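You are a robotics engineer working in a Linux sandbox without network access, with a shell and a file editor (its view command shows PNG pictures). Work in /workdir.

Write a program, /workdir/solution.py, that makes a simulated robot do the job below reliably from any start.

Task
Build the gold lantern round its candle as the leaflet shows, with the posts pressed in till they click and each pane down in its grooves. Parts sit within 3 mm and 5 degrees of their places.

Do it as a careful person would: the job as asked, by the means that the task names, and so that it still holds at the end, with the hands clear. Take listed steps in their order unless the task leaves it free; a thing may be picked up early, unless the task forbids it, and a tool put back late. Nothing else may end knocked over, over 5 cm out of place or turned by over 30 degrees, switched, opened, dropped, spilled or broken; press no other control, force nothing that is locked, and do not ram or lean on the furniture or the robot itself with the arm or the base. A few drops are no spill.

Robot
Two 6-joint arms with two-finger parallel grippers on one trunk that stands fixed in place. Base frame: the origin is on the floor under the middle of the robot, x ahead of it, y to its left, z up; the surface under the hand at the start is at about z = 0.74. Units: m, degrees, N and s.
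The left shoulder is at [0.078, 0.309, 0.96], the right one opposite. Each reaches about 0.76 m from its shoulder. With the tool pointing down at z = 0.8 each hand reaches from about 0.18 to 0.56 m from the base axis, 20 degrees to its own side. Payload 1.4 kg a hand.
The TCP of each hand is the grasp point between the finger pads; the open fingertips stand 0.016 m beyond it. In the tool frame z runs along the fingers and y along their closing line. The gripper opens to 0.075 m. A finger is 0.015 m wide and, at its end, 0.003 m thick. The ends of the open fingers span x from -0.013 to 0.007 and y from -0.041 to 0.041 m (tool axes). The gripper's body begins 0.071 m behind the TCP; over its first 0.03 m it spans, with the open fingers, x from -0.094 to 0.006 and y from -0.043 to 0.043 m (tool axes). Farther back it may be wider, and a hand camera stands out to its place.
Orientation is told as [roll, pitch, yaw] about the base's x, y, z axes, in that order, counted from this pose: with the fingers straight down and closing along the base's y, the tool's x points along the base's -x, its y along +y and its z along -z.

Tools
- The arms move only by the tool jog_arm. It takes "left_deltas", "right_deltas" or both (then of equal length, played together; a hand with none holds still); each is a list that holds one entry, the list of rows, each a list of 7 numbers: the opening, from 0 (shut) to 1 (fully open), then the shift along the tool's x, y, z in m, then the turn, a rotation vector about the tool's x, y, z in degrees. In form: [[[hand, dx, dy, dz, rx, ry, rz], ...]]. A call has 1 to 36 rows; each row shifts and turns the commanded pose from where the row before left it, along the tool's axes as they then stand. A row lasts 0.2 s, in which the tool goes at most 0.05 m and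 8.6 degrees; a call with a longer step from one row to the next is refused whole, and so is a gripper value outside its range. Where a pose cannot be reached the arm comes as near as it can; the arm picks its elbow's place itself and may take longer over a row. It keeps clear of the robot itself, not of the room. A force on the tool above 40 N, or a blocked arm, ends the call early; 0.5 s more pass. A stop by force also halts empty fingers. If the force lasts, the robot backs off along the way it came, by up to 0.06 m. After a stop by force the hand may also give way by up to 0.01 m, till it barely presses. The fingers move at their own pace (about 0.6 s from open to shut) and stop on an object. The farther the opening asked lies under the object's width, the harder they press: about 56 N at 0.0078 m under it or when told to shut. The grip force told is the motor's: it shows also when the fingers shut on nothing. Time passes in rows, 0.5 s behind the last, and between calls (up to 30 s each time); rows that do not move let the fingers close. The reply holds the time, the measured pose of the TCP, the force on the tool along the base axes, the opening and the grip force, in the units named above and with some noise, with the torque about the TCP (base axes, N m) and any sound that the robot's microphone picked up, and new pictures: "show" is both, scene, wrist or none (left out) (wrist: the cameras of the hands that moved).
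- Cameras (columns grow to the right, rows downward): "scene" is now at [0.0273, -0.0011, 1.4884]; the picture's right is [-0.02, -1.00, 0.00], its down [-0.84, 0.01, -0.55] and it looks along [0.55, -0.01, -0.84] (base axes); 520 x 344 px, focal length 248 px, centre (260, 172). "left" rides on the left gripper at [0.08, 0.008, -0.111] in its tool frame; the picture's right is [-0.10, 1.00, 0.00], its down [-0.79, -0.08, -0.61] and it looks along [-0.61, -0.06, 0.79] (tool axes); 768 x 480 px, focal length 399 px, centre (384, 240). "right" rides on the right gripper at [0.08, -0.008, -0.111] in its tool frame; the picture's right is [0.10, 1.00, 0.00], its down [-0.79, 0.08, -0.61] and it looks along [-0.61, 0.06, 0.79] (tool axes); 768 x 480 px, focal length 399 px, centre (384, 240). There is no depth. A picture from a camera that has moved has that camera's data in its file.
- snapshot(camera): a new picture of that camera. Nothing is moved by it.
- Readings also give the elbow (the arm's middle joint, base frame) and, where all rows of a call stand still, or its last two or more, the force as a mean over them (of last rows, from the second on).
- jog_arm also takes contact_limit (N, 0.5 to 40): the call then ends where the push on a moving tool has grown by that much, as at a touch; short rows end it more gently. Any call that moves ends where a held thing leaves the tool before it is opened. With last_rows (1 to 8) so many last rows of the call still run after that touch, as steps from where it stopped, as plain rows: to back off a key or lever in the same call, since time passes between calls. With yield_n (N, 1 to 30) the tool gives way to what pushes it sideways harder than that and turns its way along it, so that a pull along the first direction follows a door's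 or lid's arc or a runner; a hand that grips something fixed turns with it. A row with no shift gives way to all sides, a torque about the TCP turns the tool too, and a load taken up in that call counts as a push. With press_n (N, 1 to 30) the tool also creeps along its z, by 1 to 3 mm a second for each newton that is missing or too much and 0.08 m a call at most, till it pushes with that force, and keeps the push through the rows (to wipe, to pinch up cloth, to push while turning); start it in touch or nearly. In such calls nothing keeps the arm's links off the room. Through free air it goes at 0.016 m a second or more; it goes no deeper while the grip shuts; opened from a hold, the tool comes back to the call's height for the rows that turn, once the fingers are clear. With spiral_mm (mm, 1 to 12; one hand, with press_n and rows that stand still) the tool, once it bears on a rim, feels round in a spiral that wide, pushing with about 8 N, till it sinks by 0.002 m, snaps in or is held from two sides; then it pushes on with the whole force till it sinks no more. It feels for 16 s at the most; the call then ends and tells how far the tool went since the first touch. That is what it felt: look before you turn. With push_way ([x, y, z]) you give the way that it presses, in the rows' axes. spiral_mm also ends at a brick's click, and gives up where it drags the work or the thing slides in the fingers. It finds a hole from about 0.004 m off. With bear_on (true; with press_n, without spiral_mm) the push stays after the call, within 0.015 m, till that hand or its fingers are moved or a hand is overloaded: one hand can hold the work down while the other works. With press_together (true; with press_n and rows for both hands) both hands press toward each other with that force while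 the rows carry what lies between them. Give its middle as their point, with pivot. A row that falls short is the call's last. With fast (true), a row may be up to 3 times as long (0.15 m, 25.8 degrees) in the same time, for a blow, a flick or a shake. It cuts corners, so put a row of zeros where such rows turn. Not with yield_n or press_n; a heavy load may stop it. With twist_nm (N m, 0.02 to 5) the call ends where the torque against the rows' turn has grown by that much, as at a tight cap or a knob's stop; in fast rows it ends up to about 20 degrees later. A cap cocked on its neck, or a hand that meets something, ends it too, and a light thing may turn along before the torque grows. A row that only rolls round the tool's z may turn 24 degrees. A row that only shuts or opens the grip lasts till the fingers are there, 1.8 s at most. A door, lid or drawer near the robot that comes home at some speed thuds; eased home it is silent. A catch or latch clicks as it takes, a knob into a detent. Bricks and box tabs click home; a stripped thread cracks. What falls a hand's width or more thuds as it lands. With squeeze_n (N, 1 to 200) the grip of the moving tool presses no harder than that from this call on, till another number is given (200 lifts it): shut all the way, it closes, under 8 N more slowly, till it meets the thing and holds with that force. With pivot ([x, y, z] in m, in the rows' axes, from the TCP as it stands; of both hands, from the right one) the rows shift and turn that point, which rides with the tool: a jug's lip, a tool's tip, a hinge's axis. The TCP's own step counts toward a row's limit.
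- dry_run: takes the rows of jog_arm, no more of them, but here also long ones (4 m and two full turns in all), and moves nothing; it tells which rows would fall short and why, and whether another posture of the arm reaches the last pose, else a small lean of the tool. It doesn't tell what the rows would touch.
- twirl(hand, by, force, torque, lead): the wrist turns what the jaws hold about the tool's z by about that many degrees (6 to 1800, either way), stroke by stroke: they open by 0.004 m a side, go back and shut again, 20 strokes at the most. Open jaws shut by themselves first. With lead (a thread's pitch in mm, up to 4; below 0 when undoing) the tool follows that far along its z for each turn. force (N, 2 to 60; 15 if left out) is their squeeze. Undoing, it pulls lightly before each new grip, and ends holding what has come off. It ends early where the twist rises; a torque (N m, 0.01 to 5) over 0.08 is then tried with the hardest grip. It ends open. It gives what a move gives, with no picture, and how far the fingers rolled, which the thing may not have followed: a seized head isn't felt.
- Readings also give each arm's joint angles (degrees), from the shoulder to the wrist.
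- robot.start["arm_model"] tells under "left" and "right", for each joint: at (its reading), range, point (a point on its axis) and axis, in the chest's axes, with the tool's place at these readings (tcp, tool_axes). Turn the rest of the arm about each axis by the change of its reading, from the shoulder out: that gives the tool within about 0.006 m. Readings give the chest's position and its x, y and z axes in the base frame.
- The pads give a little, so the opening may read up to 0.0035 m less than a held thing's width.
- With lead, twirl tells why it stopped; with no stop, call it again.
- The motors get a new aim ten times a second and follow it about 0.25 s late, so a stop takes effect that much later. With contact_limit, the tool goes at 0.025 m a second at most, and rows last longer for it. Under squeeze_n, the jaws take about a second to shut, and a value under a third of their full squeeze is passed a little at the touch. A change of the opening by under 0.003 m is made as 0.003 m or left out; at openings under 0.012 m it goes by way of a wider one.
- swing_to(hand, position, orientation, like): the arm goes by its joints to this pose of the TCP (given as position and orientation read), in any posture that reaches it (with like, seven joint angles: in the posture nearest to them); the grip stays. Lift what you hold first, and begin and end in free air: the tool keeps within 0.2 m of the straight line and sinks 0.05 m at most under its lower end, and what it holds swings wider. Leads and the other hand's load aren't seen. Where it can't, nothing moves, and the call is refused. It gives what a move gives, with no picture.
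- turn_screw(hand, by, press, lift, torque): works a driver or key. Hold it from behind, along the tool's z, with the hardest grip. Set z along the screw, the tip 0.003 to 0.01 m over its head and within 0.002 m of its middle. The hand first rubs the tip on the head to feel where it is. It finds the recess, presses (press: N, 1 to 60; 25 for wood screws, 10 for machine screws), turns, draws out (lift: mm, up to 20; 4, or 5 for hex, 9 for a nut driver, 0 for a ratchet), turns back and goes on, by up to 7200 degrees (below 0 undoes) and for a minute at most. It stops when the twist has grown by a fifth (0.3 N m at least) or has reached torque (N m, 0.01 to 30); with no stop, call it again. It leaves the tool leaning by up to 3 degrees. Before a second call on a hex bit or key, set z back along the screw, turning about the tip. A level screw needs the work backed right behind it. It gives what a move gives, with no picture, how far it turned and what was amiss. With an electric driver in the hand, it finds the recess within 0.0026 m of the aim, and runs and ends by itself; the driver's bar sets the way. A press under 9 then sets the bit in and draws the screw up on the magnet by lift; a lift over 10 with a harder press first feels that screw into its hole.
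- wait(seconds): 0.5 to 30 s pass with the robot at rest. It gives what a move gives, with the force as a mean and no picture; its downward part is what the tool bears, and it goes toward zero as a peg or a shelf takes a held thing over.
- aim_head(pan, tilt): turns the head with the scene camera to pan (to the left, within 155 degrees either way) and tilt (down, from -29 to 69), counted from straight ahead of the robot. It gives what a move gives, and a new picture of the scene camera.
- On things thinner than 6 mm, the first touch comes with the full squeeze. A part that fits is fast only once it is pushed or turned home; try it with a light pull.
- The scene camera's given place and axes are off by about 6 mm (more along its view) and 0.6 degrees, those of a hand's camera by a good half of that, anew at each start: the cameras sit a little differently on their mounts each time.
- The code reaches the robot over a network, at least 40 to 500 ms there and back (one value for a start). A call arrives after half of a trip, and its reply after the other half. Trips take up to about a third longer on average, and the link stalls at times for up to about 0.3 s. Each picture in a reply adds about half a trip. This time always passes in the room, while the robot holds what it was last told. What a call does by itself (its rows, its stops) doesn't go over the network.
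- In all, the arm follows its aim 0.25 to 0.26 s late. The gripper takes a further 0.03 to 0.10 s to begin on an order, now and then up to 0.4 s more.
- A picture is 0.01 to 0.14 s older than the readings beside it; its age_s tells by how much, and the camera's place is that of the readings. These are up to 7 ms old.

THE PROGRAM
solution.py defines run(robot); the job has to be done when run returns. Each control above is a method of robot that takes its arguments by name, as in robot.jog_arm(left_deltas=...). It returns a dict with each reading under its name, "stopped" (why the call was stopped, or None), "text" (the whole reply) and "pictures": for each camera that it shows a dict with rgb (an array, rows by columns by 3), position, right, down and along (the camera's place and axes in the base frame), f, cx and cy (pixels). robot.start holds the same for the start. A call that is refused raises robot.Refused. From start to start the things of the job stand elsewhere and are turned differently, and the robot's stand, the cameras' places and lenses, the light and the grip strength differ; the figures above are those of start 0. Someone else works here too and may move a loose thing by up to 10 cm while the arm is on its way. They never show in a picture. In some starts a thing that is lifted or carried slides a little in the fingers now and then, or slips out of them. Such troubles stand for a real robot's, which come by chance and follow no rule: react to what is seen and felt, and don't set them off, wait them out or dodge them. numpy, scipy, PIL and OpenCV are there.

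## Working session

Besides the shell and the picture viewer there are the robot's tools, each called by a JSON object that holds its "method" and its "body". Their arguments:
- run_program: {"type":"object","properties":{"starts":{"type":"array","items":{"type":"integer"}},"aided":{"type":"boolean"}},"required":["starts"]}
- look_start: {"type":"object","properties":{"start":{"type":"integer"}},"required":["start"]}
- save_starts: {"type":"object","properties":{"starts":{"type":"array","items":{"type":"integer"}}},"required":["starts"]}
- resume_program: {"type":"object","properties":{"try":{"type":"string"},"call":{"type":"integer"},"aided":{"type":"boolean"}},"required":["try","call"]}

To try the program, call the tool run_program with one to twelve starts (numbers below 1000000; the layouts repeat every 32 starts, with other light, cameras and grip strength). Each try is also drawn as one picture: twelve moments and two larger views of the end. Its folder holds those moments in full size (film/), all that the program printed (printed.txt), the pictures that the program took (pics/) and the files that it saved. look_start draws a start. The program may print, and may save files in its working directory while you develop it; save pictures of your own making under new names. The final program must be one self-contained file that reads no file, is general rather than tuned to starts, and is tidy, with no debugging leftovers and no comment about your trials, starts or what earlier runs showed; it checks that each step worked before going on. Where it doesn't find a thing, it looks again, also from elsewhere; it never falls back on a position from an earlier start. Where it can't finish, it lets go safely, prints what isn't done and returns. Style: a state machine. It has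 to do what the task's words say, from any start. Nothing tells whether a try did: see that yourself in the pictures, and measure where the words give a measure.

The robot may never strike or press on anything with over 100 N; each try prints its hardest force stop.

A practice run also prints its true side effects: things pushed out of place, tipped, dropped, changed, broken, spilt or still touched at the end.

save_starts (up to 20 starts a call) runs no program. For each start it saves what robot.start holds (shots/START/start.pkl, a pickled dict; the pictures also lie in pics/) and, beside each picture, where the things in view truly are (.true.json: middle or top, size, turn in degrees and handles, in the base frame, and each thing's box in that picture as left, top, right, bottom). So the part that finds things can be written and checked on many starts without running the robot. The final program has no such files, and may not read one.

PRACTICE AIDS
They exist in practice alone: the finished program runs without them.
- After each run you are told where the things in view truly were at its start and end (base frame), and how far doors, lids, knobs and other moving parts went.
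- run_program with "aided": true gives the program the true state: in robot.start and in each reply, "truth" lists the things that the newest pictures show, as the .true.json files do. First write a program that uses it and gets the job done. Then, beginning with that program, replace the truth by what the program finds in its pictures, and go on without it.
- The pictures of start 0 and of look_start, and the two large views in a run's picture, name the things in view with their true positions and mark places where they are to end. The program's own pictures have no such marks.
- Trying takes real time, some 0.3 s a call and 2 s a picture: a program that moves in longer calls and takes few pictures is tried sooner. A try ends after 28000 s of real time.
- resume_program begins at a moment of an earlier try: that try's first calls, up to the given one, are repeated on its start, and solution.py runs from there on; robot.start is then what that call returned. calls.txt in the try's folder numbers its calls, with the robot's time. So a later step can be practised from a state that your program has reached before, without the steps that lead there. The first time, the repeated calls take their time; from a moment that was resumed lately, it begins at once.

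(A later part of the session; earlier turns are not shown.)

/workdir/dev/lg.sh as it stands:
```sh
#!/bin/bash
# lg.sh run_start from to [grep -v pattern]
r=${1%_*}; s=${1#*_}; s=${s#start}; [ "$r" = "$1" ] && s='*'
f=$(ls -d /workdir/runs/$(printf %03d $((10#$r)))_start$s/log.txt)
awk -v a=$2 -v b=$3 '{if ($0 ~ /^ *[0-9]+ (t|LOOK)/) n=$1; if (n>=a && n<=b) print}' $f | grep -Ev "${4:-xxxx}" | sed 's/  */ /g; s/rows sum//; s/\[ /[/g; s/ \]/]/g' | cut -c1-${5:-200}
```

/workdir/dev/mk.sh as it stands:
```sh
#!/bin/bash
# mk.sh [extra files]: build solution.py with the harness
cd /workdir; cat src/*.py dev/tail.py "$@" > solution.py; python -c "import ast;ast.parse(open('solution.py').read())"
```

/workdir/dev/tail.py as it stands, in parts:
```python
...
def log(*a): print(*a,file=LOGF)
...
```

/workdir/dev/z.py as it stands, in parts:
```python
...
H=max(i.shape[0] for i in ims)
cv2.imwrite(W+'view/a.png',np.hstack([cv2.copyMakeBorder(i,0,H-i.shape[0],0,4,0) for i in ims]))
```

{"method": "resume_program", "body": {"try": "026_start7", "call": 759, "aided": true}}

```text
start 7: the program ran to its end; ended at 1083 s after 181 calls; force stops 0; side effects: none; picture: runs/032_start7/film.png
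truly, at the start (base frame, m): lantern base middle [0.49, -0.167, 0.754], turned 59.0 degrees; lantern candle middle [0.442, 0.015, 0.78], turned -29.0 degrees; lantern roof middle [0.324, 0.282, 0.776], turned 71.0 degrees; trellis pane middle [0.341, -0.42, 0.804], turned -80.0 degrees; trellis pane middle [0.39, -0.411, 0.804], turned -80.0 degrees; trellis pane middle [0.44, -0.403, 0.804], turned -80.0 degrees; trellis pane middle [0.489, -0.395, 0.804], turned -80.0 degrees; lantern post middle [0.577, 0.244, 0.813], turned -101.0 degrees; lantern post middle [0.565, 0.185, 0.813], turned -101.0 degrees; lantern post middle [0.553, 0.127, 0.813], turned -101.0 degrees; lantern post middle [0.541, 0.068, 0.813], turned -101.0 degrees; slotted block middle [0.415, -0.407, 0.753], turned -80.0 degrees; post block middle [0.559, 0.156, 0.75], turned -101.0 degrees
truly, at the end (base frame, m): lantern base middle [0.317, -0.09, 0.754], turned 93.0 degrees; lantern roof middle [0.317, -0.09, 0.908], turned 3.0 degrees; trellis pane middle [0.319, -0.137, 0.818], turned 3.0 degrees; trellis pane middle [0.269, -0.092, 0.818], turned 93.0 degrees; lantern post middle [0.367, -0.135, 0.814], turned 3.0 degrees; lantern post middle [0.266, -0.044, 0.814], turned -177.0 degrees; lantern post middle [0.271, -0.14, 0.814], turned -177.0 degrees; slotted block middle [0.415, -0.407, 0.753], turned -80.0 degrees; large crystal ball middle [0.46, -0.675, 0.757], turned -90.0 degrees
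The lantern is built.
calls 181 pics 55 real s 217 cpu 20
```

```bash
cd /workdir; dev/lg.sh 032_7 0 300 '^ *[0-9]+ t[0-9]|miss|settle|LOOK' 220
```

```text
 0 t STATE recover
 2 t STATE survey
 12 t STATE set_pane
 STOP 0.66 base [324.23 -156.76] [0.06 -1.] right [-0.34 0. -0.94] station [240.41 -254.18] -125 off [76.16 -19.01 -0.78 0.09 -0.11 72.32] from [251.2 -210.77 743.26] -104 1.9s
 SHIFT pane3 [0.45 0.01 -4.13 -0.02 -3.08 0.18]
 STOP 0.55 base [324.42 -156.89] [0.06 -1.] right [-0.17 0. -0.98] station [277.7 -245.39] -140 off [90.27 14.54 -0.17 -0.08 0.18 56.76] from [239.4 -245.3 743.89] -120 1.9s
 SHIFT pane3 [2.91 -0.07 -1.41 -0.36 -3.52 -0.06]
 STOP 0.49 base [349.43 -155.45] [0.06 -1.] right [-0.34 0. -0.94] station [322.97 -245.07] -163 off [81.33 15.04 -0.35 -0.33 -0.12 42.38] from [273.37 -243.8 743.69] -134 2.0s
 SHIFT pane3 [28.48 0.52 -5.2 0.24 -15.07 -0.18]
 STOP 0.30 base [349.63 -155.47] [0.06 -1.] right [-0.34 0. -0.94] station [353.83 -223.84] -176 off [51.79 15.59 -0.36 0.24 -0.12 31.08] from [303.09 -242.57 743.65] -145 2.0s
 SHIFT pane3 [-10.04 0.12 1.76 -0.13 1.4 -0.21]
 STOP 0.15 base [349.33 -155.46] [0.06 -1.] right [-0.17 0. -0.98] station [353.5 -223.83] -177 off [-3.86 2.87 -0.28 -0.11 -0.19 1.74] from [357.52 -226.46 743.68] -175 2.0s
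 goal tip [360.02 -298.06 741.77]
 SNAP 81 tip [361.21 -294.28 742.15]
 goal tip [359.88 -295.63 763.23]
 SNAP 84 tip [359.96 -292.65 759.54]
 goal tip [359.08 -282.03 793.27]
 SNAP 87 tip [359.98 -282.2 787.42]
 goal tip [357.61 -257.7 817.88]
 SNAP 90 tip [354.76 -251.17 811.76]
 goal tip [355.63 -224.92 834.41]
 SNAP 93 tip [354.87 -227.31 822.62]
 goal tip [354.1 -199.87 840.]
 SNAP 96 tip [355.47 -207.23 824.67]
 goal tip [354.22 -201.73 848.8]
 SNAP 99 tip [353.58 -202.29 845.14]
 SHIFT pane3 in hand [2.36 0.24 -1.08 0.08 -0.05 0.3]
 SHIFT pane3 in hand [3.52 -0.01 -3.6 -0.02 -1.77 0.04]
 SHIFT pane3 in hand [-4.03 -0.02 -1.19 0.01 2.4 0.09]
 LEFT pane3 right [0.72 -0.55 0.27 -0.1 -0.01 -0.15] [0.36 0.37 0.23 0.28 0.23 -0.18]
 140 t STATE set_roof
 LEFT roof left [-0.06 -0.45 1.28 -0.03 0.16 -0.04] [0.12 -0.31 1.08 -0.08 0.27 -0.14]
 175 t STATE inspect
```

```bash
cd /workdir; python - <<'EOF'
import cv2,glob,numpy as np
key=lambda s:int(s.split('/')[-1].split('_')[0])
g=sorted(glob.glob('runs/032_start7/pics/*scene.png'),key=key)
f=[x.replace('%d_scene'%key(x),'%d_right'%(key(x)-1)) for x in g][-8:-1]
print(f)
ims=[cv2.resize(cv2.imread(x),(448,280)) for x in f]
film=cv2.imread('runs/032_start7/film.png');print(film.shape)
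h,w=film.shape[:2]
ims+=[cv2.resize(film[h*6//10:,:w//2],(448,280)),cv2.resize(film[h*6//10:,w//2:],(448,280))]
cv2.imwrite('view/a.png',np.vstack([np.hstack(ims[i:i+3]) for i in (0,3,6)]))
EOF
dev/lg.sh 032_7 76 104 'miss' 150
```

```text
['runs/032_start7/pics/900_right.png', 'runs/032_start7/pics/903_right.png', 'runs/032_start7/pics/906_right.png', 'runs/032_start7/pics/909_right.png', 'runs/032_start7/pics/912_right.png', 'runs/032_start7/pics/915_right.png', 'runs/032_start7/pics/997_right.png']
 76 LOOK r base:27/1.00 postB:2/0.50 paneB:108/0.97 post3:9/1.00 pane3:275/0.78 0.1s
 77 t972.0 r 5  [0.5 -2. 38.6] at [362.2 -330.3 759.2] F [-0.9, 1.4, 0.5] op 0.0397 
 78 t972.8 r 1  [0.1 1.1 1.] at [361.1 -328.5 757.4] F [-1.2, -0.1, 0.7] op 0.0397 
 settle 2 calls, left [0.53 0.2 -0.41 -0.03 -0.08 -0.]
 79 t976.1 r 14  [8.8 54.1 4.6] at [356.2 -293.5 755.6] F [1.5, -4.9, 2.5] op 0.0391 
 goal tip [360.02 -298.06 741.77]
 SNAP 81 tip [361.21 -294.28 742.15]
 82 t978.3 r 7  [1.7 2.3 -23.7] at [355.2 -293.3 773.3] F [-0.5, -3.3, 0.3] op 0.0391 
 goal tip [359.88 -295.63 763.23]
 SNAP 84 tip [359.96 -292.65 759.54]
 85 t980.9 r 9  [1.8 13.2 -26.4] at [355.6 -285.3 801.4] F [-0.1, -4.3, 2.2] op 0.0391 
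 goal tip [359.08 -282.03 793.27]
 SNAP 87 tip [359.98 -282.2 787.42]
 88 t983.5 r 9  [0.1 20.8 -13.5] at [351.1 -257.3 825.5] F [0.3, -0.9, -0.4] op 0.0397 
 goal tip [357.61 -257.7 817.88]
 SNAP 90 tip [354.76 -251.17 811.76]
 91 t986.1 r 9  [-0.5 23.5 2.9] at [351.5 -235.5 835.8] F [0.4, -1.4, 0.0] op 0.0397 
 goal tip [355.63 -224.92 834.41]
 SNAP 93 tip [354.87 -227.31 822.62]
 94 t988.1 r 6  [-0.1 14.8 11.3] at [352.3 -216.8 837.3] F [-1.2, -0.3, 1.3] op 0.0397 
 goal tip [354.1 -199.87 840.]
 SNAP 96 tip [355.47 -207.23 824.67]
 97 t990.7 r 9  [0.5 18.1 -14.2] at [350.7 -212.4 857.5] F [-0.6, 0.6, 0.6] op 0.0397 
 goal tip [354.22 -201.73 848.8]
 SNAP 99 tip [353.58 -202.29 845.14]
 100 t994.0 r 13  [5.1 -12. 24.4] at [347.8 -207.9 831.8] F [1.5, -0.3, 0.2] op 0.0397 
 101 t995.2 r 2  [0. 0. 0.] at [347.6 -206.6 832.8] F [-0.4, 0.5, 0.3] op 0.0032 
 102 t996.8 r 5  [-4.4 14.2 -25.1] at [346. -206.8 858.6] F [-1.5, 0.1, -0.7] op 0.0032 
 settle 1 calls, left [1.92 -1.15 1.55 0.09 0.25 0.14]
 SHIFT pane3 in hand [2.36 0.24 -1.08 0.08 -0.05 0.3]
 103 LOOK r base:19/0.32 postB:26/1.00 paneB:41/0.98 post0:23/0.70 post2:44/0.95 post3:102/0.96 pane0:59/0.85 pane1:78/0.79 pane2:159/0.87 pane3:88/0.[ WARN:0@0.066] global loadsave.cpp:275 findDecoder imread_('runs/032_start7/pics/997_right.png'): can't open/read file: check file path/integrity
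Traceback (most recent call last):
  File "<stdin>", line 6, in <module>
cv2.error: OpenCV(4.12.0) /io/opencv/modules/imgproc/src/resize.cpp:4208: error: (-215:Assertion failed) !ssize.empty() in function 'resize'
```

```bash
cd /workdir; python - <<'EOF'
import cv2,glob,numpy as np
f=['runs/032_start7/pics/%d_right.png'%k for k in range(897,916,3)]
ims=[cv2.resize(cv2.imread(x),(448,280)) for x in f]
film=cv2.imread('runs/032_start7/film.png');print(film.shape)
h,w=film.shape[:2]
ims+=[cv2.resize(film[h*6//10:,:w//2],(448,280)),cv2.resize(film[h*6//10:,w//2:],(448,280))]
cv2.imwrite('view/a.png',np.vstack([np.hstack(ims[i:i+3]) for i in (0,3,6)]))
EOF
```

```text
(1000, 1280, 3)
```

View /workdir/view/a.png

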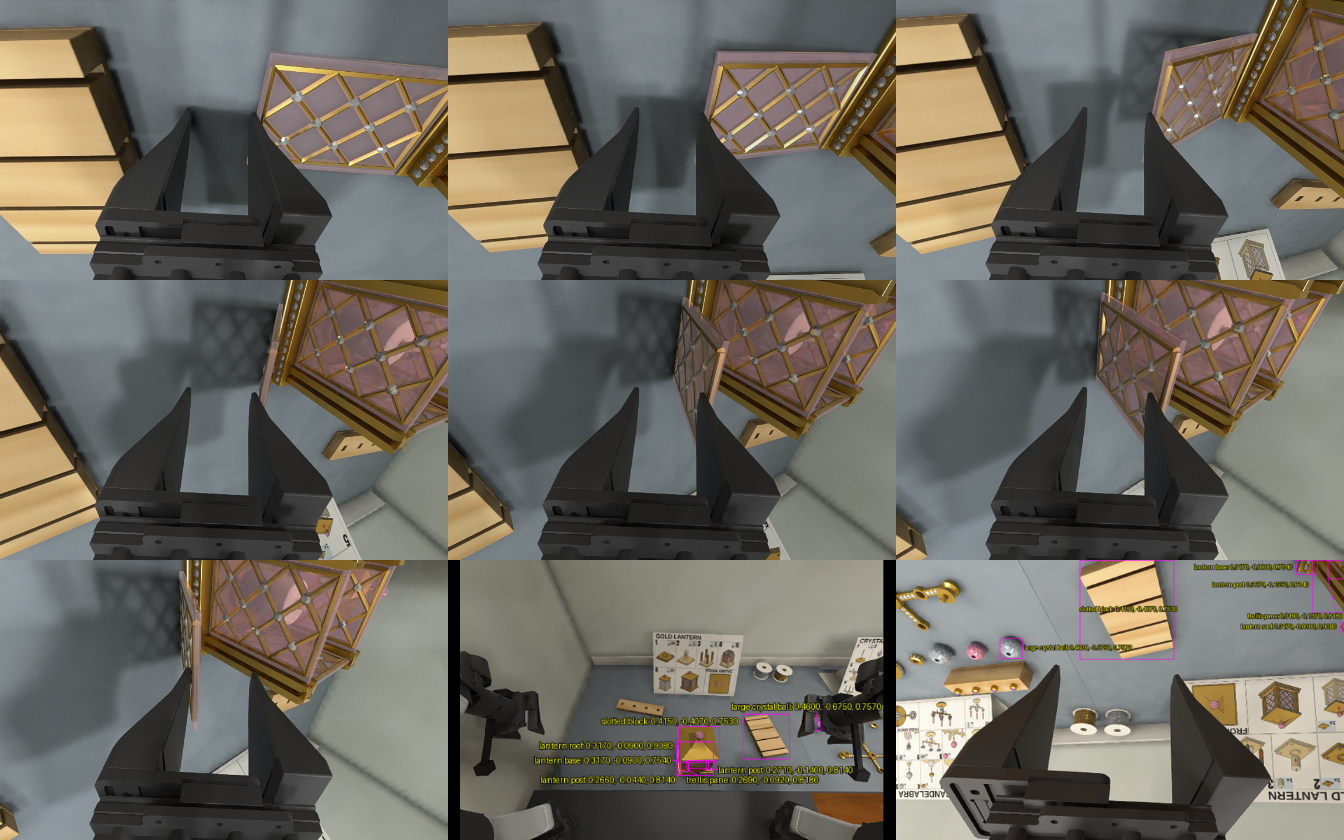

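```bash
cd /workdir; dev/mk.sh; mkdir -p old/s032; cp src/* old/s032/
```

```text
(no output)
```

{"method": "run_program", "body": {"starts": [37,34,41,62,43,44,46,48]}}

```text
start 37: the program ran to its end; ended at 636 s after 555 calls; force stops 0; side effects: none; picture: runs/033_start37/film.png
truly, at the start (base frame, m): lantern base middle [0.442, 0.006, 0.754], turned -140.0 degrees; lantern candle middle [0.383, -0.137, 0.78], turned 18.0 degrees; lantern roof middle [0.384, 0.194, 0.776], turned -98.0 degrees; trellis pane middle [0.527, -0.297, 0.804], turned -90.0 degrees; trellis pane middle [0.577, -0.297, 0.804], turned -90.0 degrees; trellis pane middle [0.627, -0.296, 0.804], turned -90.0 degrees; trellis pane middle [0.677, -0.296, 0.804], turned -90.0 degrees; lantern post middle [0.528, 0.364, 0.813], turned -87.0 degrees; lantern post middle [0.531, 0.304, 0.813], turned -87.0 degrees; lantern post middle [0.534, 0.244, 0.813], turned -87.0 degrees; lantern post middle [0.537, 0.184, 0.813], turned -87.0 degrees; large crystal ball middle [0.56, -0.625, 0.757], turned -90.0 degrees; post block middle [0.533, 0.274, 0.75], turned -87.0 degrees; cross arm middle [0.425, -0.775, 0.761], turned -90.0 degrees
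truly, at the end (base frame, m): lantern base middle [0.372, -0.084, 0.754], turned 168.0 degrees; lantern roof middle [0.372, -0.084, 0.908], turned -102.0 degrees; trellis pane middle [0.361, -0.13, 0.818], turned 167.0 degrees; trellis pane middle [0.419, -0.094, 0.818], turned 77.0 degrees; trellis pane middle [0.325, -0.073, 0.818], turned 77.0 degrees; lantern post middle [0.409, -0.141, 0.814], turned -101.0 degrees; lantern post middle [0.315, -0.12, 0.814], turned 168.0 degrees; lantern post middle [0.336, -0.027, 0.814], turned 168.0 degrees; post block middle [0.532, 0.274, 0.75], turned -87.0 degrees; slotted block middle [0.569, -0.295, 0.753], turned -89.0 degrees
The lantern is built.
calls 555 pics 133 real s 747 cpu 45

start 34: the program ran to its end; ended at 669 s after 576 calls; force stops 0; side effects: none; picture: runs/033_start34/film.png
truly, at the start (base frame, m): lantern base middle [0.396, -0.049, 0.754], turned 107.0 degrees; lantern candle middle [0.434, -0.213, 0.78], turned 80.0 degrees; lantern roof middle [0.376, 0.192, 0.776], turned 84.0 degrees; trellis pane middle [0.416, -0.401, 0.804], turned -99.0 degrees; trellis pane middle [0.465, -0.409, 0.804], turned -99.0 degrees; trellis pane middle [0.514, -0.417, 0.804], turned -99.0 degrees; trellis pane middle [0.564, -0.424, 0.804], turned -99.0 degrees; lantern post middle [0.608, 0.2, 0.813], turned -114.0 degrees; lantern post middle [0.584, 0.146, 0.813], turned -114.0 degrees; lantern post middle [0.56, 0.091, 0.813], turned -114.0 degrees; lantern post middle [0.535, 0.036, 0.813], turned -114.0 degrees; slotted block middle [0.49, -0.413, 0.753], turned -99.0 degrees
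truly, at the end (base frame, m): lantern base middle [0.332, -0.052, 0.754], turned 95.0 degrees; lantern roof middle [0.331, -0.052, 0.908], turned 5.0 degrees; trellis pane middle [0.284, -0.056, 0.818], turned 96.0 degrees; lantern post middle [0.28, -0.009, 0.814], turned -175.0 degrees; lantern post middle [0.384, -0.095, 0.814], turned -174.0 degrees; lantern post middle [0.289, -0.104, 0.814], turned -174.0 degrees; slotted block middle [0.455, -0.404, 0.753], turned -98.0 degrees
23 site_base Trouble: the left arm was halted: stopped in row 3 (left hand): the held thing left the tool; the commanded pose is now the measured one
The base has slipped out of the fingers.
The lantern is built.
calls 576 pics 149 real s 757 cpu 48

start 41: the program ran to its end; ended at 756 s after 586 calls; force stops 0; side effects: none; picture: runs/033_start41/film.png
truly, at the start (base frame, m): lantern base middle [0.496, -0.139, 0.754], turned -78.0 degrees; lantern candle middle [0.772, -0.295, 0.78], turned 23.0 degrees; lantern roof middle [0.384, 0.352, 0.776], turned 177.0 degrees; trellis pane middle [0.477, -0.36, 0.804], turned -94.0 degrees; trellis pane middle [0.527, -0.364, 0.804], turned -94.0 degrees; trellis pane middle [0.577, -0.367, 0.804], turned -94.0 degrees; trellis pane middle [0.627, -0.371, 0.804], turned -94.0 degrees; lantern post middle [0.542, 0.37, 0.813], turned -93.0 degrees; lantern post middle [0.539, 0.311, 0.813], turned -93.0 degrees; lantern post middle [0.536, 0.251, 0.813], turned -93.0 degrees; lantern post middle [0.534, 0.191, 0.813], turned -93.0 degrees; slotted block middle [0.552, -0.365, 0.753], turned -94.0 degrees; large crystal ball middle [0.56, -0.625, 0.757], turned -90.0 degrees; post block middle [0.538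, 0.281, 0.75], turned -93.0 degrees; cross arm middle [0.425, -0.775, 0.761], turned -90.0 degrees; small crystal ball middle [0.56, -0.71, 0.755], turned -90.0 degrees
truly, at the end (base frame, m): lantern base middle [0.383, -0.005, 0.754], turned -87.0 degrees; lantern roof middle [0.383, -0.005, 0.908], turned 93.0 degrees; trellis pane middle [0.336, -0.007, 0.818], turned 93.0 degrees; lantern post middle [0.429, 0.046, 0.814], turned -87.0 degrees; lantern post middle [0.333, 0.04, 0.814], turned -177.0 degrees; lantern post middle [0.338, -0.055, 0.814], turned -177.0 degrees; slotted block middle [0.526, -0.363, 0.753], turned -94.0 degrees; post block middle [0.538, 0.281, 0.75], turned -93.0 degrees
The lantern is built.
calls 586 pics 141 real s 873 cpu 55

start 62: the program ran to its end; ended at 771 s after 526 calls; force stops 0; side effects: none; picture: runs/033_start62/film.png
truly, at the start (base frame, m): lantern base middle [0.334, -0.109, 0.754], turned 142.0 degrees; lantern candle middle [0.341, -0.287, 0.78], turned -130.0 degrees; lantern roof middle [0.279, 0.156, 0.776], turned 82.0 degrees; trellis pane middle [0.43, -0.349, 0.804], turned -95.0 degrees; trellis pane middle [0.48, -0.353, 0.804], turned -95.0 degrees; trellis pane middle [0.529, -0.357, 0.804], turned -95.0 degrees; trellis pane middle [0.579, -0.361, 0.804], turned -95.0 degrees; lantern post middle [0.396, 0.223, 0.813], turned -90.0 degrees; lantern post middle [0.396, 0.163, 0.813], turned -90.0 degrees; lantern post middle [0.397, 0.103, 0.813], turned -90.0 degrees; lantern post middle [0.397, 0.043, 0.813], turned -90.0 degrees; large crystal ball middle [0.46, -0.675, 0.757], turned -90.0 degrees; post block middle [0.396, 0.133, 0.75], turned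 -90.0 degrees; slotted block middle [0.504, -0.355, 0.753], turned -95.0 degrees; cross arm middle [0.325, -0.825, 0.761], turned -90.0 degrees; small crystal ball middle [0.46, -0.76, 0.755], turned -90.0 degrees
truly, at the end (base frame, m): lantern base middle [0.329, -0.109, 0.754], turned -177.0 degrees; lantern candle middle [0.328, -0.108, 0.8], turned -142.0 degrees; lantern roof middle [0.328, -0.108, 0.908], turned 93.0 degrees; trellis pane middle [0.281, -0.111, 0.818], turned 93.0 degrees; trellis pane middle [0.331, -0.156, 0.818], turned 3.0 degrees; trellis pane middle [0.378, -0.105, 0.818], turned 93.0 degrees; trellis pane middle [0.327, -0.06, 0.818], turned 3.0 degrees; lantern post middle [0.284, -0.159, 0.814], turned -86.0 degrees; lantern post middle [0.374, -0.058, 0.814], turned -86.0 degrees; lantern post middle [0.38, -0.154, 0.814], turned -87.0 degrees; lantern post middle [0.278, -0.063, 0.814], turned -87.0 degrees; slotted block middle [0.482, -0.353, 0.753], turned -95.0 degrees; post block middle [0.396, 0.133, 0.75], turned -90.0 degrees; large crystal ball middle [0.46, -0.675, 0.757], turned -90.0 degrees
The lantern is built.
calls 526 pics 128 real s 836 cpu 43

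start 43: the program ran to its end; ended at 540 s after 492 calls; force stops 0; side effects: none; picture: runs/033_start43/film.png
truly, at the start (base frame, m): lantern base middle [0.387, 0.048, 0.754], turned -39.0 degrees; lantern candle middle [0.218, 0.044, 0.78], turned 16.0 degrees; lantern roof middle [0.239, 0.338, 0.776], turned -16.0 degrees; trellis pane middle [0.304, -0.16, 0.804], turned -110.0 degrees; trellis pane middle [0.351, -0.177, 0.804], turned -110.0 degrees; trellis pane middle [0.398, -0.195, 0.804], turned -110.0 degrees; trellis pane middle [0.445, -0.212, 0.804], turned -110.0 degrees; lantern post middle [0.46, 0.365, 0.813], turned -117.0 degrees; lantern post middle [0.433, 0.311, 0.813], turned -117.0 degrees; lantern post middle [0.406, 0.257, 0.813], turned -117.0 degrees; lantern post middle [0.379, 0.204, 0.813], turned -117.0 degrees; post block middle [0.42, 0.284, 0.75], turned -117.0 degrees; slotted block middle [0.375, -0.186, 0.753], turned -110.0 degrees; lantern leaflet middle [0.653, 0.032, 0.873], turned -89.0 degrees
truly, at the end (base frame, m): lantern base middle [0.367, 0.025, 0.754], turned 3.0 degrees; lantern roof middle [0.367, 0.025, 0.908], turned -88.0 degrees; trellis pane middle [0.318, 0.023, 0.818], turned -87.0 degrees; lantern post middle [0.316, 0.071, 0.814], turned 93.0 degrees; lantern post middle [0.321, -0.025, 0.814], turned 92.0 degrees; large crystal ball middle [0.41, -0.525, 0.757], turned -90.0 degrees; post block middle [0.419, 0.284, 0.75], turned -116.0 degrees; crystal drop middle [0.49, -0.555, 0.776], turned -90.0 degrees; slotted block middle [0.375, -0.186, 0.753], turned -110.0 degrees; small crystal ball middle [0.41, -0.61, 0.755], turned -90.0 degrees; crystal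 drop middle [0.49, -0.605, 0.776], turned -90.0 degrees; cross arm middle [0.275, -0.675, 0.761], turned -90.0 degrees; drop block middle [0.49, -0.63, 0.766], turned -90.0 degrees; crystal drop middle [0.49, -0.655, 0.776], turned -90.0 degrees; large crystal ball middle [0.405, -0.695, 0.757], turned -90.0 degrees; crystal drop middle [0.49, -0.705, 0.776], turned -90.0 degrees
The lantern is built.
calls 492 pics 126 real s 641 cpu 35

start 44: the program ran to its end; ended at 540 s after 499 calls; force stops 0; side effects: none; picture: runs/033_start44/film.png
truly, at the start (base frame, m): lantern base middle [0.357, 0.056, 0.754], turned -171.0 degrees; lantern candle middle [0.228, -0.136, 0.78], turned 118.0 degrees; lantern roof middle [0.252, 0.285, 0.776], turned 164.0 degrees; trellis pane middle [0.285, -0.279, 0.804], turned -86.0 degrees; trellis pane middle [0.334, -0.275, 0.804], turned -86.0 degrees; trellis pane middle [0.384, -0.271, 0.804], turned -86.0 degrees; trellis pane middle [0.434, -0.268, 0.804], turned -86.0 degrees; lantern post middle [0.431, 0.375, 0.813], turned -100.0 degrees; lantern post middle [0.421, 0.316, 0.813], turned -100.0 degrees; lantern post middle [0.41, 0.257, 0.813], turned -100.0 degrees; lantern post middle [0.4, 0.198, 0.813], turned -100.0 degrees; post block middle [0.416, 0.287, 0.75], turned -100.0 degrees; slotted block middle [0.359, -0.273, 0.753], turned -86.0 degrees; lantern leaflet middle [0.641, 0.05, 0.873], turned -74.0 degrees
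truly, at the end (base frame, m): lantern base middle [0.343, -0.019, 0.754], turned -177.0 degrees; lantern roof middle [0.344, -0.019, 0.908], turned -177.0 degrees; trellis pane middle [0.295, -0.021, 0.818], turned -87.0 degrees; lantern post middle [0.293, 0.027, 0.814], turned 92.0 degrees; lantern post middle [0.389, 0.032, 0.814], turned -88.0 degrees; lantern post middle [0.298, -0.069, 0.814], turned -87.0 degrees; slotted block middle [0.359, -0.273, 0.753], turned -86.0 degrees; post block middle [0.415, 0.287, 0.75], turned -100.0 degrees; large crystal ball middle [0.41, -0.575, 0.757], turned -90.0 degrees; crystal drop middle [0.49, -0.605, 0.776], turned -90.0 degrees; small crystal ball middle [0.41, -0.66, 0.755], turned -90.0 degrees; crystal drop middle [0.49, -0.655, 0.776], turned -90.0 degrees; cross arm middle [0.275, -0.725, 0.761], turned -90.0 degrees; drop block middle [0.49, -0.68, 0.766], turned -90.0 degrees; crystal drop middle [0.49, -0.705, 0.776], turned -90.0 degrees
The lantern is built.
calls 499 pics 126 real s 628 cpu 33

start 46: the program ran to its end; ended at 694 s after 499 calls; force stops 0; side effects: none; picture: runs/033_start46/film.png
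truly, at the start (base frame, m): lantern base middle [0.462, -0.145, 0.754], turned 138.0 degrees; lantern candle middle [0.529, 0.029, 0.78], turned 32.0 degrees; lantern roof middle [0.313, 0.156, 0.776], turned -152.0 degrees; trellis pane middle [0.24, -0.336, 0.804], turned -95.0 degrees; trellis pane middle [0.29, -0.341, 0.804], turned -96.0 degrees; trellis pane middle [0.339, -0.346, 0.804], turned -96.0 degrees; trellis pane middle [0.389, -0.351, 0.804], turned -96.0 degrees; lantern post middle [0.556, 0.302, 0.813], turned -91.0 degrees; lantern post middle [0.555, 0.242, 0.813], turned -91.0 degrees; lantern post middle [0.554, 0.182, 0.813], turned -91.0 degrees; lantern post middle [0.553, 0.122, 0.813], turned -91.0 degrees; slotted block middle [0.315, -0.344, 0.753], turned -96.0 degrees; post block middle [0.555, 0.212, 0.75], turned -91.0 degrees; lantern leaflet middle [0.752, -0.014, 0.873], turned -94.0 degrees
truly, at the end (base frame, m): lantern base middle [0.326, -0.048, 0.754], turned -177.0 degrees; lantern roof middle [0.325, -0.049, 0.908], turned -177.0 degrees; trellis pane middle [0.278, -0.05, 0.818], turned 93.0 degrees; lantern post middle [0.28, -0.099, 0.814], turned -178.0 degrees; lantern post middle [0.275, -0.003, 0.814], turned -177.0 degrees; slotted block middle [0.314, -0.344, 0.753], turned -96.0 degrees; large crystal ball middle [0.46, -0.675, 0.757], turned -90.0 degrees; post block middle [0.554, 0.212, 0.75], turned -91.0 degrees
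The lantern is built.
calls 499 pics 125 real s 782 cpu 45

start 48: the program ran to its end; ended at 572 s after 551 calls; force stops 0; side effects: none; picture: runs/033_start48/film.png
truly, at the start (base frame, m): lantern base middle [0.331, -0.047, 0.754], turned 120.0 degrees; lantern candle middle [0.518, -0.061, 0.78], turned -109.0 degrees; lantern roof middle [0.311, 0.175, 0.776], turned -67.0 degrees; trellis pane middle [0.423, -0.335, 0.804], turned -110.0 degrees; trellis pane middle [0.47, -0.352, 0.804], turned -110.0 degrees; trellis pane middle [0.517, -0.37, 0.804], turned -110.0 degrees; trellis pane middle [0.563, -0.387, 0.804], turned -110.0 degrees; lantern post middle [0.538, 0.235, 0.813], turned -83.0 degrees; lantern post middle [0.545, 0.175, 0.813], turned -83.0 degrees; lantern post middle [0.552, 0.116, 0.813], turned -83.0 degrees; lantern post middle [0.559, 0.056, 0.813], turned -83.0 degrees; post block middle [0.549, 0.145, 0.75], turned -83.0 degrees; large crystal ball middle [0.46, -0.625, 0.757], turned -90.0 degrees; slotted block middle [0.493, -0.361, 0.753], turned -110.0 degrees; cross arm middle [0.325, -0.775, 0.761], turned -90.0 degrees; small crystal ball middle [0.46, -0.71, 0.755], turned -90.0 degrees
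truly, at the end (base frame, m): lantern base middle [0.365, -0.043, 0.754], turned 93.0 degrees; lantern roof middle [0.364, -0.043, 0.908], turned -177.0 degrees; trellis pane middle [0.316, -0.046, 0.818], turned -87.0 degrees; lantern post middle [0.319, -0.094, 0.814], turned -177.0 degrees; lantern post middle [0.415, -0.089, 0.814], turned -86.0 degrees; lantern post middle [0.314, 0.002, 0.814], turned -177.0 degrees; slotted block middle [0.461, -0.345, 0.753], turned -110.0 degrees; large crystal ball middle [0.46, -0.625, 0.757], turned -90.0 degrees; crystal drop middle [0.54, -0.655, 0.776], turned -90.0 degrees
The lantern is built.
calls 551 pics 134 real s 685 cpu 43
```

```bash
cd /workdir; ls runs/033_start41 | grep -v pkl; ls runs/033_start41/film; cat > dev/ends.py <<'EOF'
import cv2,glob,sys,numpy as np,json,os
ims=[]
for d in sorted(glob.glob('/workdir/runs/%03d_start*'%int(sys.argv[1]))):
    key=lambda s:int(s.split('/')[-1].split('_')[0])
    pics=sorted(glob.glob(d+'/pics/*.png'),key=key)
    st=[l for l in open(d+'/log.txt') if 'STATE set_roof' in l]
    calls=[l for l in open(d+'/log.txt') if 'LOOK l r' in l or 'LOOK r l' in l]
    n=int(calls[-1].split()[0]) if calls else 10**6
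    last=[p for p in pics if 'right' in p and key(p)<=n][-1]
    a=cv2.resize(cv2.imread(last),(400,250))
    cv2.putText(a,d.split('_start')[1],(4,20),0,.7,(0,255,255),2);ims.append(a)
while len(ims)%4: ims.append(ims[0]*0)
cv2.imwrite('/workdir/view/a.png',np.vstack([np.hstack(ims[i:i+4]) for i in range(0,len(ims),4)]))
EOF
python dev/ends.py 33; for d in runs/033_*; do echo $d $(grep -c 'LEFT' $d/log.txt) $(grep LEFT $d/log.txt | awk '{print $2}' | tr '\n' ' ') snaps $(grep -c 'snap' $d/log.txt); done; grep -E 'STATE|LEFT' runs/033_start41/log.txt | head -12
```

```text
calls.txt
film
film.png
log.txt
pics
printed.txt
solution.py
00_0s.png
01_33s.png
02_66s.png
03_105s.png
04_147s.png
05_213s.png
06_267s.png
07_367s.png
08_517s.png
09_637s.png
10_749s.png
11_756s.png
runs/033_start34 11 base candle post1 post0 post2 post3 pane1 pane2 pane0 pane3 roof snaps 4
runs/033_start37 11 candle base post0 post3 post1 post2 pane2 pane1 pane0 pane3 roof snaps 4
runs/033_start41 11 base candle post0 post1 post3 post2 pane1 pane0 pane2 pane3 roof snaps 4
runs/033_start43 11 base candle post0 post1 post2 post3 pane3 pane0 pane1 pane2 roof snaps 4
runs/033_start44 11 base candle post2 post0 post1 post3 pane3 pane2 pane1 pane0 roof snaps 4
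runs/033_start46 11 base candle post3 post0 post1 post2 pane0 pane1 pane2 pane3 roof snaps 4
runs/033_start48 11 base candle post2 post0 post1 post3 pane0 pane1 pane2 pane3 roof snaps 4
runs/033_start62 11 base candle post2 post0 post1 post3 pane1 pane0 pane2 pane3 roof snaps 4
   0 t STATE survey
   8 t STATE site_base
   LEFT base right [ 1.45  1.44  1.01  0.3  -0.49  0.1 ] [ 1.46  2.15 -0.01 -0.    0.01  0.2 ]
  37 t STATE set_candle
   LEFT candle right [ 1.11 -0.4   0.27  0.21  0.31  0.03] [ 0.31 -0.08  0.01  0.06  0.11  0.  ]
  66 t STATE set_post
   LEFT post0 left [0.13 1.13 0.46 0.01 0.11 0.02] [ 0.15  0.16  0.3  -0.03 -0.04 -0.38]
 110 t STATE set_post
   LEFT post1 left [ 0.53  0.1   0.67  0.16 -0.22 -0.13] [ 0.31 -0.04  0.5  -0.02  0.03 -0.13]
 158 t STATE set_post
   LEFT post3 left [ 0.44 -0.4   0.51  0.07  0.09  0.15] [ 0.1   0.34  0.21 -0.06  0.04 -0.03]
 214 t STATE set_post
```

View /workdir/view/a.png

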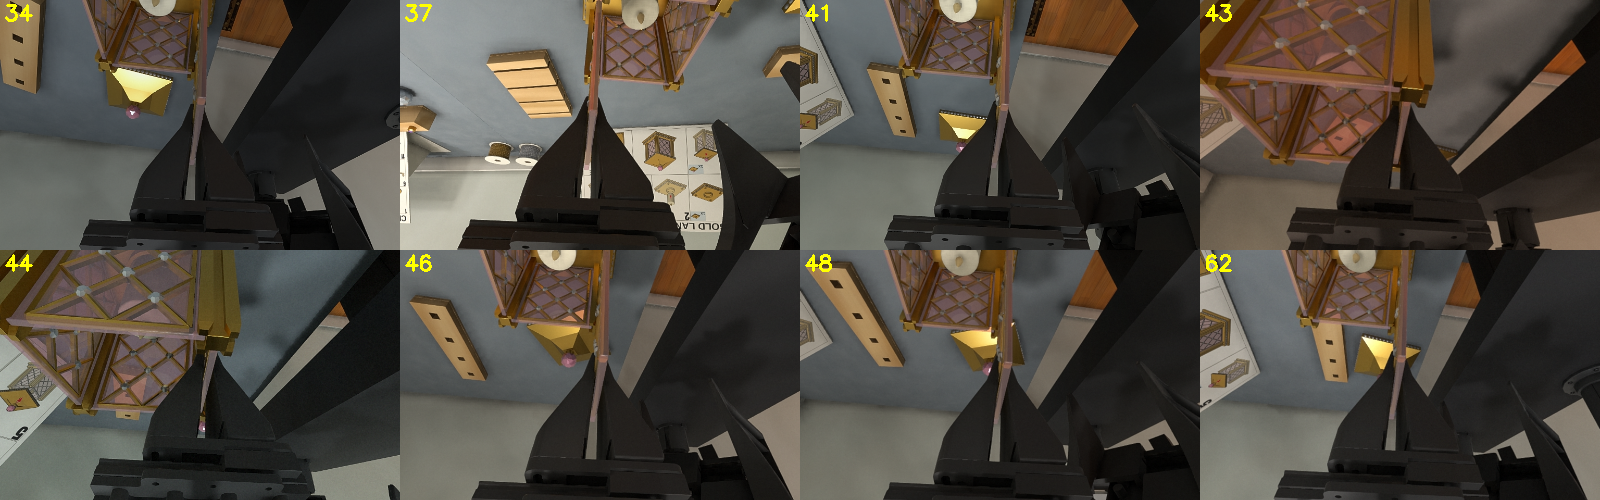

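View /workdir/runs/033_start41/film.png

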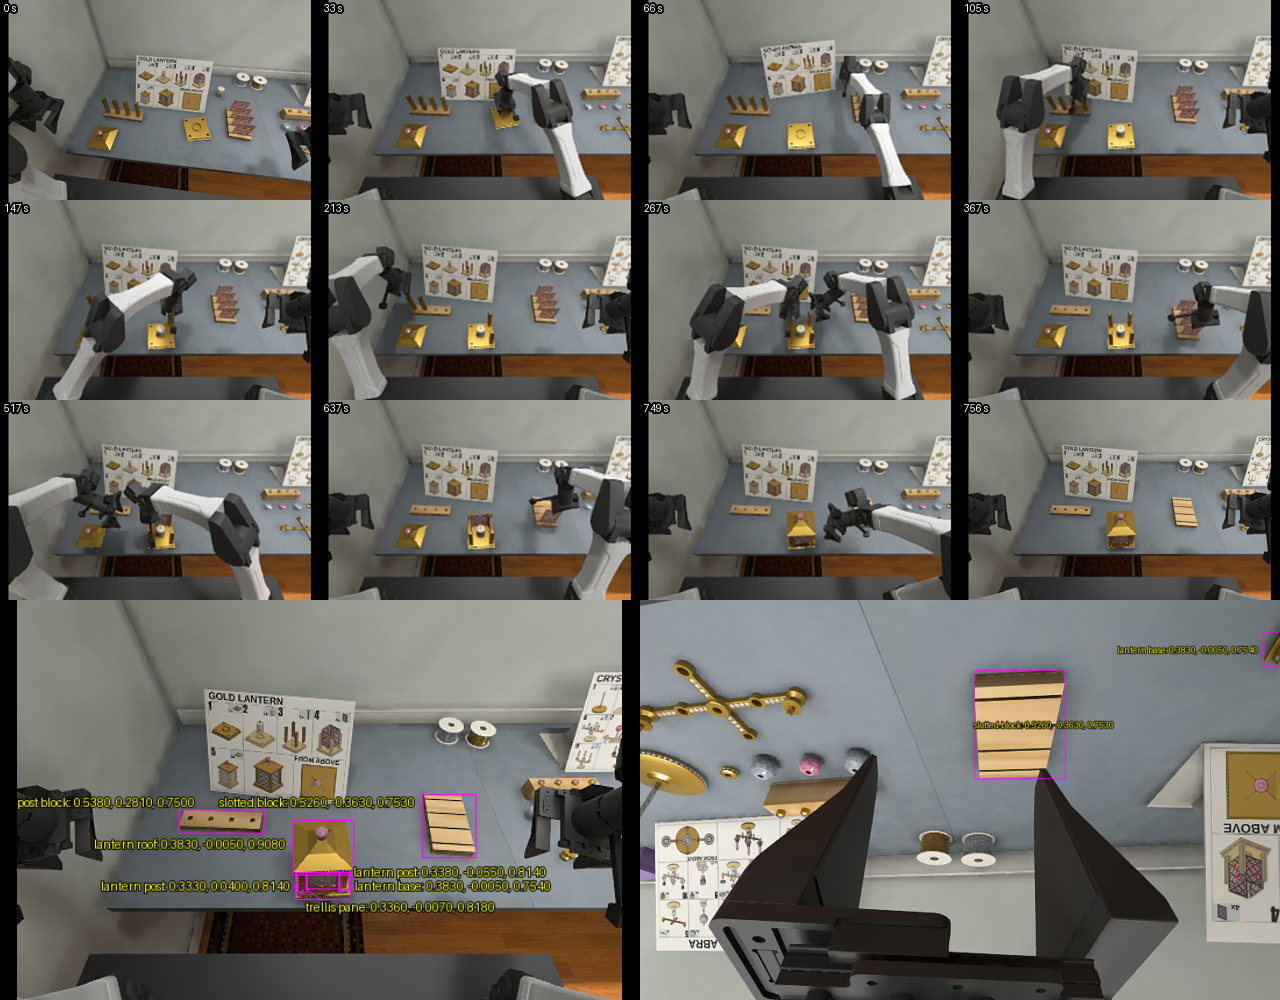

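```bash
cd /workdir; python - <<'EOF'
import cv2,numpy as np
f=['runs/033_start41/film/'+x for x in('01_33s.png','02_66s.png','03_105s.png')]
ims=[cv2.imread(x) for x in f];print(ims[0].shape)
cv2.imwrite('view/a.png',np.hstack(ims))
EOF
dev/lg.sh 033_41 36 56 'miss|settle' 170
```

```text
(400, 640, 3)
 36 t48.9 r 4  [-1.3 2.4 -37.8] at [372.7 8. 821.1] F [1.0, 1.3, -1.1] op 0.0746 
 37 LOOK r base:224/0.95 postB:55/1.00 candle:61/1.00 post0:16/1.00 post1:78/1.00 post2:35/1.00 0.1s
 LEFT base right [1.45 1.44 1.01 0.3 -0.49 0.1] [1.46 2.15 -0.01 -0. 0.01 0.2]
 37 t STATE set_candle
 39 t54.8 r 21  [-345.5 -257.4 171.9] at [720.7 -276.3 838.] F [-4.0, 0.7, 0.7] op 0.0746 
 40 LOOK r candle:86/1.00 0.0s
 41 t56.5 r 3  [1.2 -4.1 15.] at [732.8 -283.6 829.7] F [-2.8, 0.0, 0.4] op 0.0746 
 42 t58.3 r 5  [3.6 -2.3 34.6] at [758.6 -292.2 809.] F [-4.0, -1.2, 0.7] op 0.0746 
 43 LOOK r candle:76/0.86 0.0s
 44 t59.9 r 2  [-0.7 0.2 8.2] at [765.3 -294. 803.5] F [-2.8, 0.7, 1.0] op 0.0746 
 45 t60.9 r 1  [-0.8 -0. -0.] at [767.2 -293.8 807.6] F [-4.1, 0.0, 0.8] op 0.0746 
 46 t61.8 r 1  [1.3 -0.5 0.3] at [767.2 -295.1 806.6] F [-3.2, -0.3, 0.3] op 0.0746 
 47 t62.8 r 1  [1. 0.1 -0.1] at [767.3 -294.4 806.] F [-0.1, 0.9, -0.5] op 0.0746 
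 48 t64.7 r 2  [0. 0. 0.] at [766.8 -294.7 801.6] F [0.8, 0.8, 0.6] op 0.0387 
 49 t66.4 r 5  [-26.1 4.4 -10.3] at [765.1 -294.5 817.4] F [2.0, 0.7, -0.7] op 0.0387 
 50 t67.5 r 1  [-2.2 0.3 -0.3] at [768.4 -292.2 826.2] F [5.8, 0.1, -1.4] op 0.0387 
 51 t68.4 r 1  [2. -1.6 0.7] at [766.7 -295.4 822.6] F [-2.8, 0.5, -0.7] op 0.0387 
 52 LOOK r candle:53/0.87 0.1s
 54 t75.9 r 29  [297.1 122.7 -379.5] at [364.7 18.5 852.5] F [-0.6, -0.2, -0.7] op 0.0387 
 55 LOOK r base:142/0.86 postB:9/0.89 paneB:117/0.99 candle:53/0.91 pane0:86/0.72 pane1:101/0.76 pane2:112/0.72 pane3:165/0.92 0.1s
 56 t78.0 r 4  [18.1 -3.7 12.7] at [365.2 16.1 829.1] F [0.9, 1.8, -0.9] op 0.0387 
```

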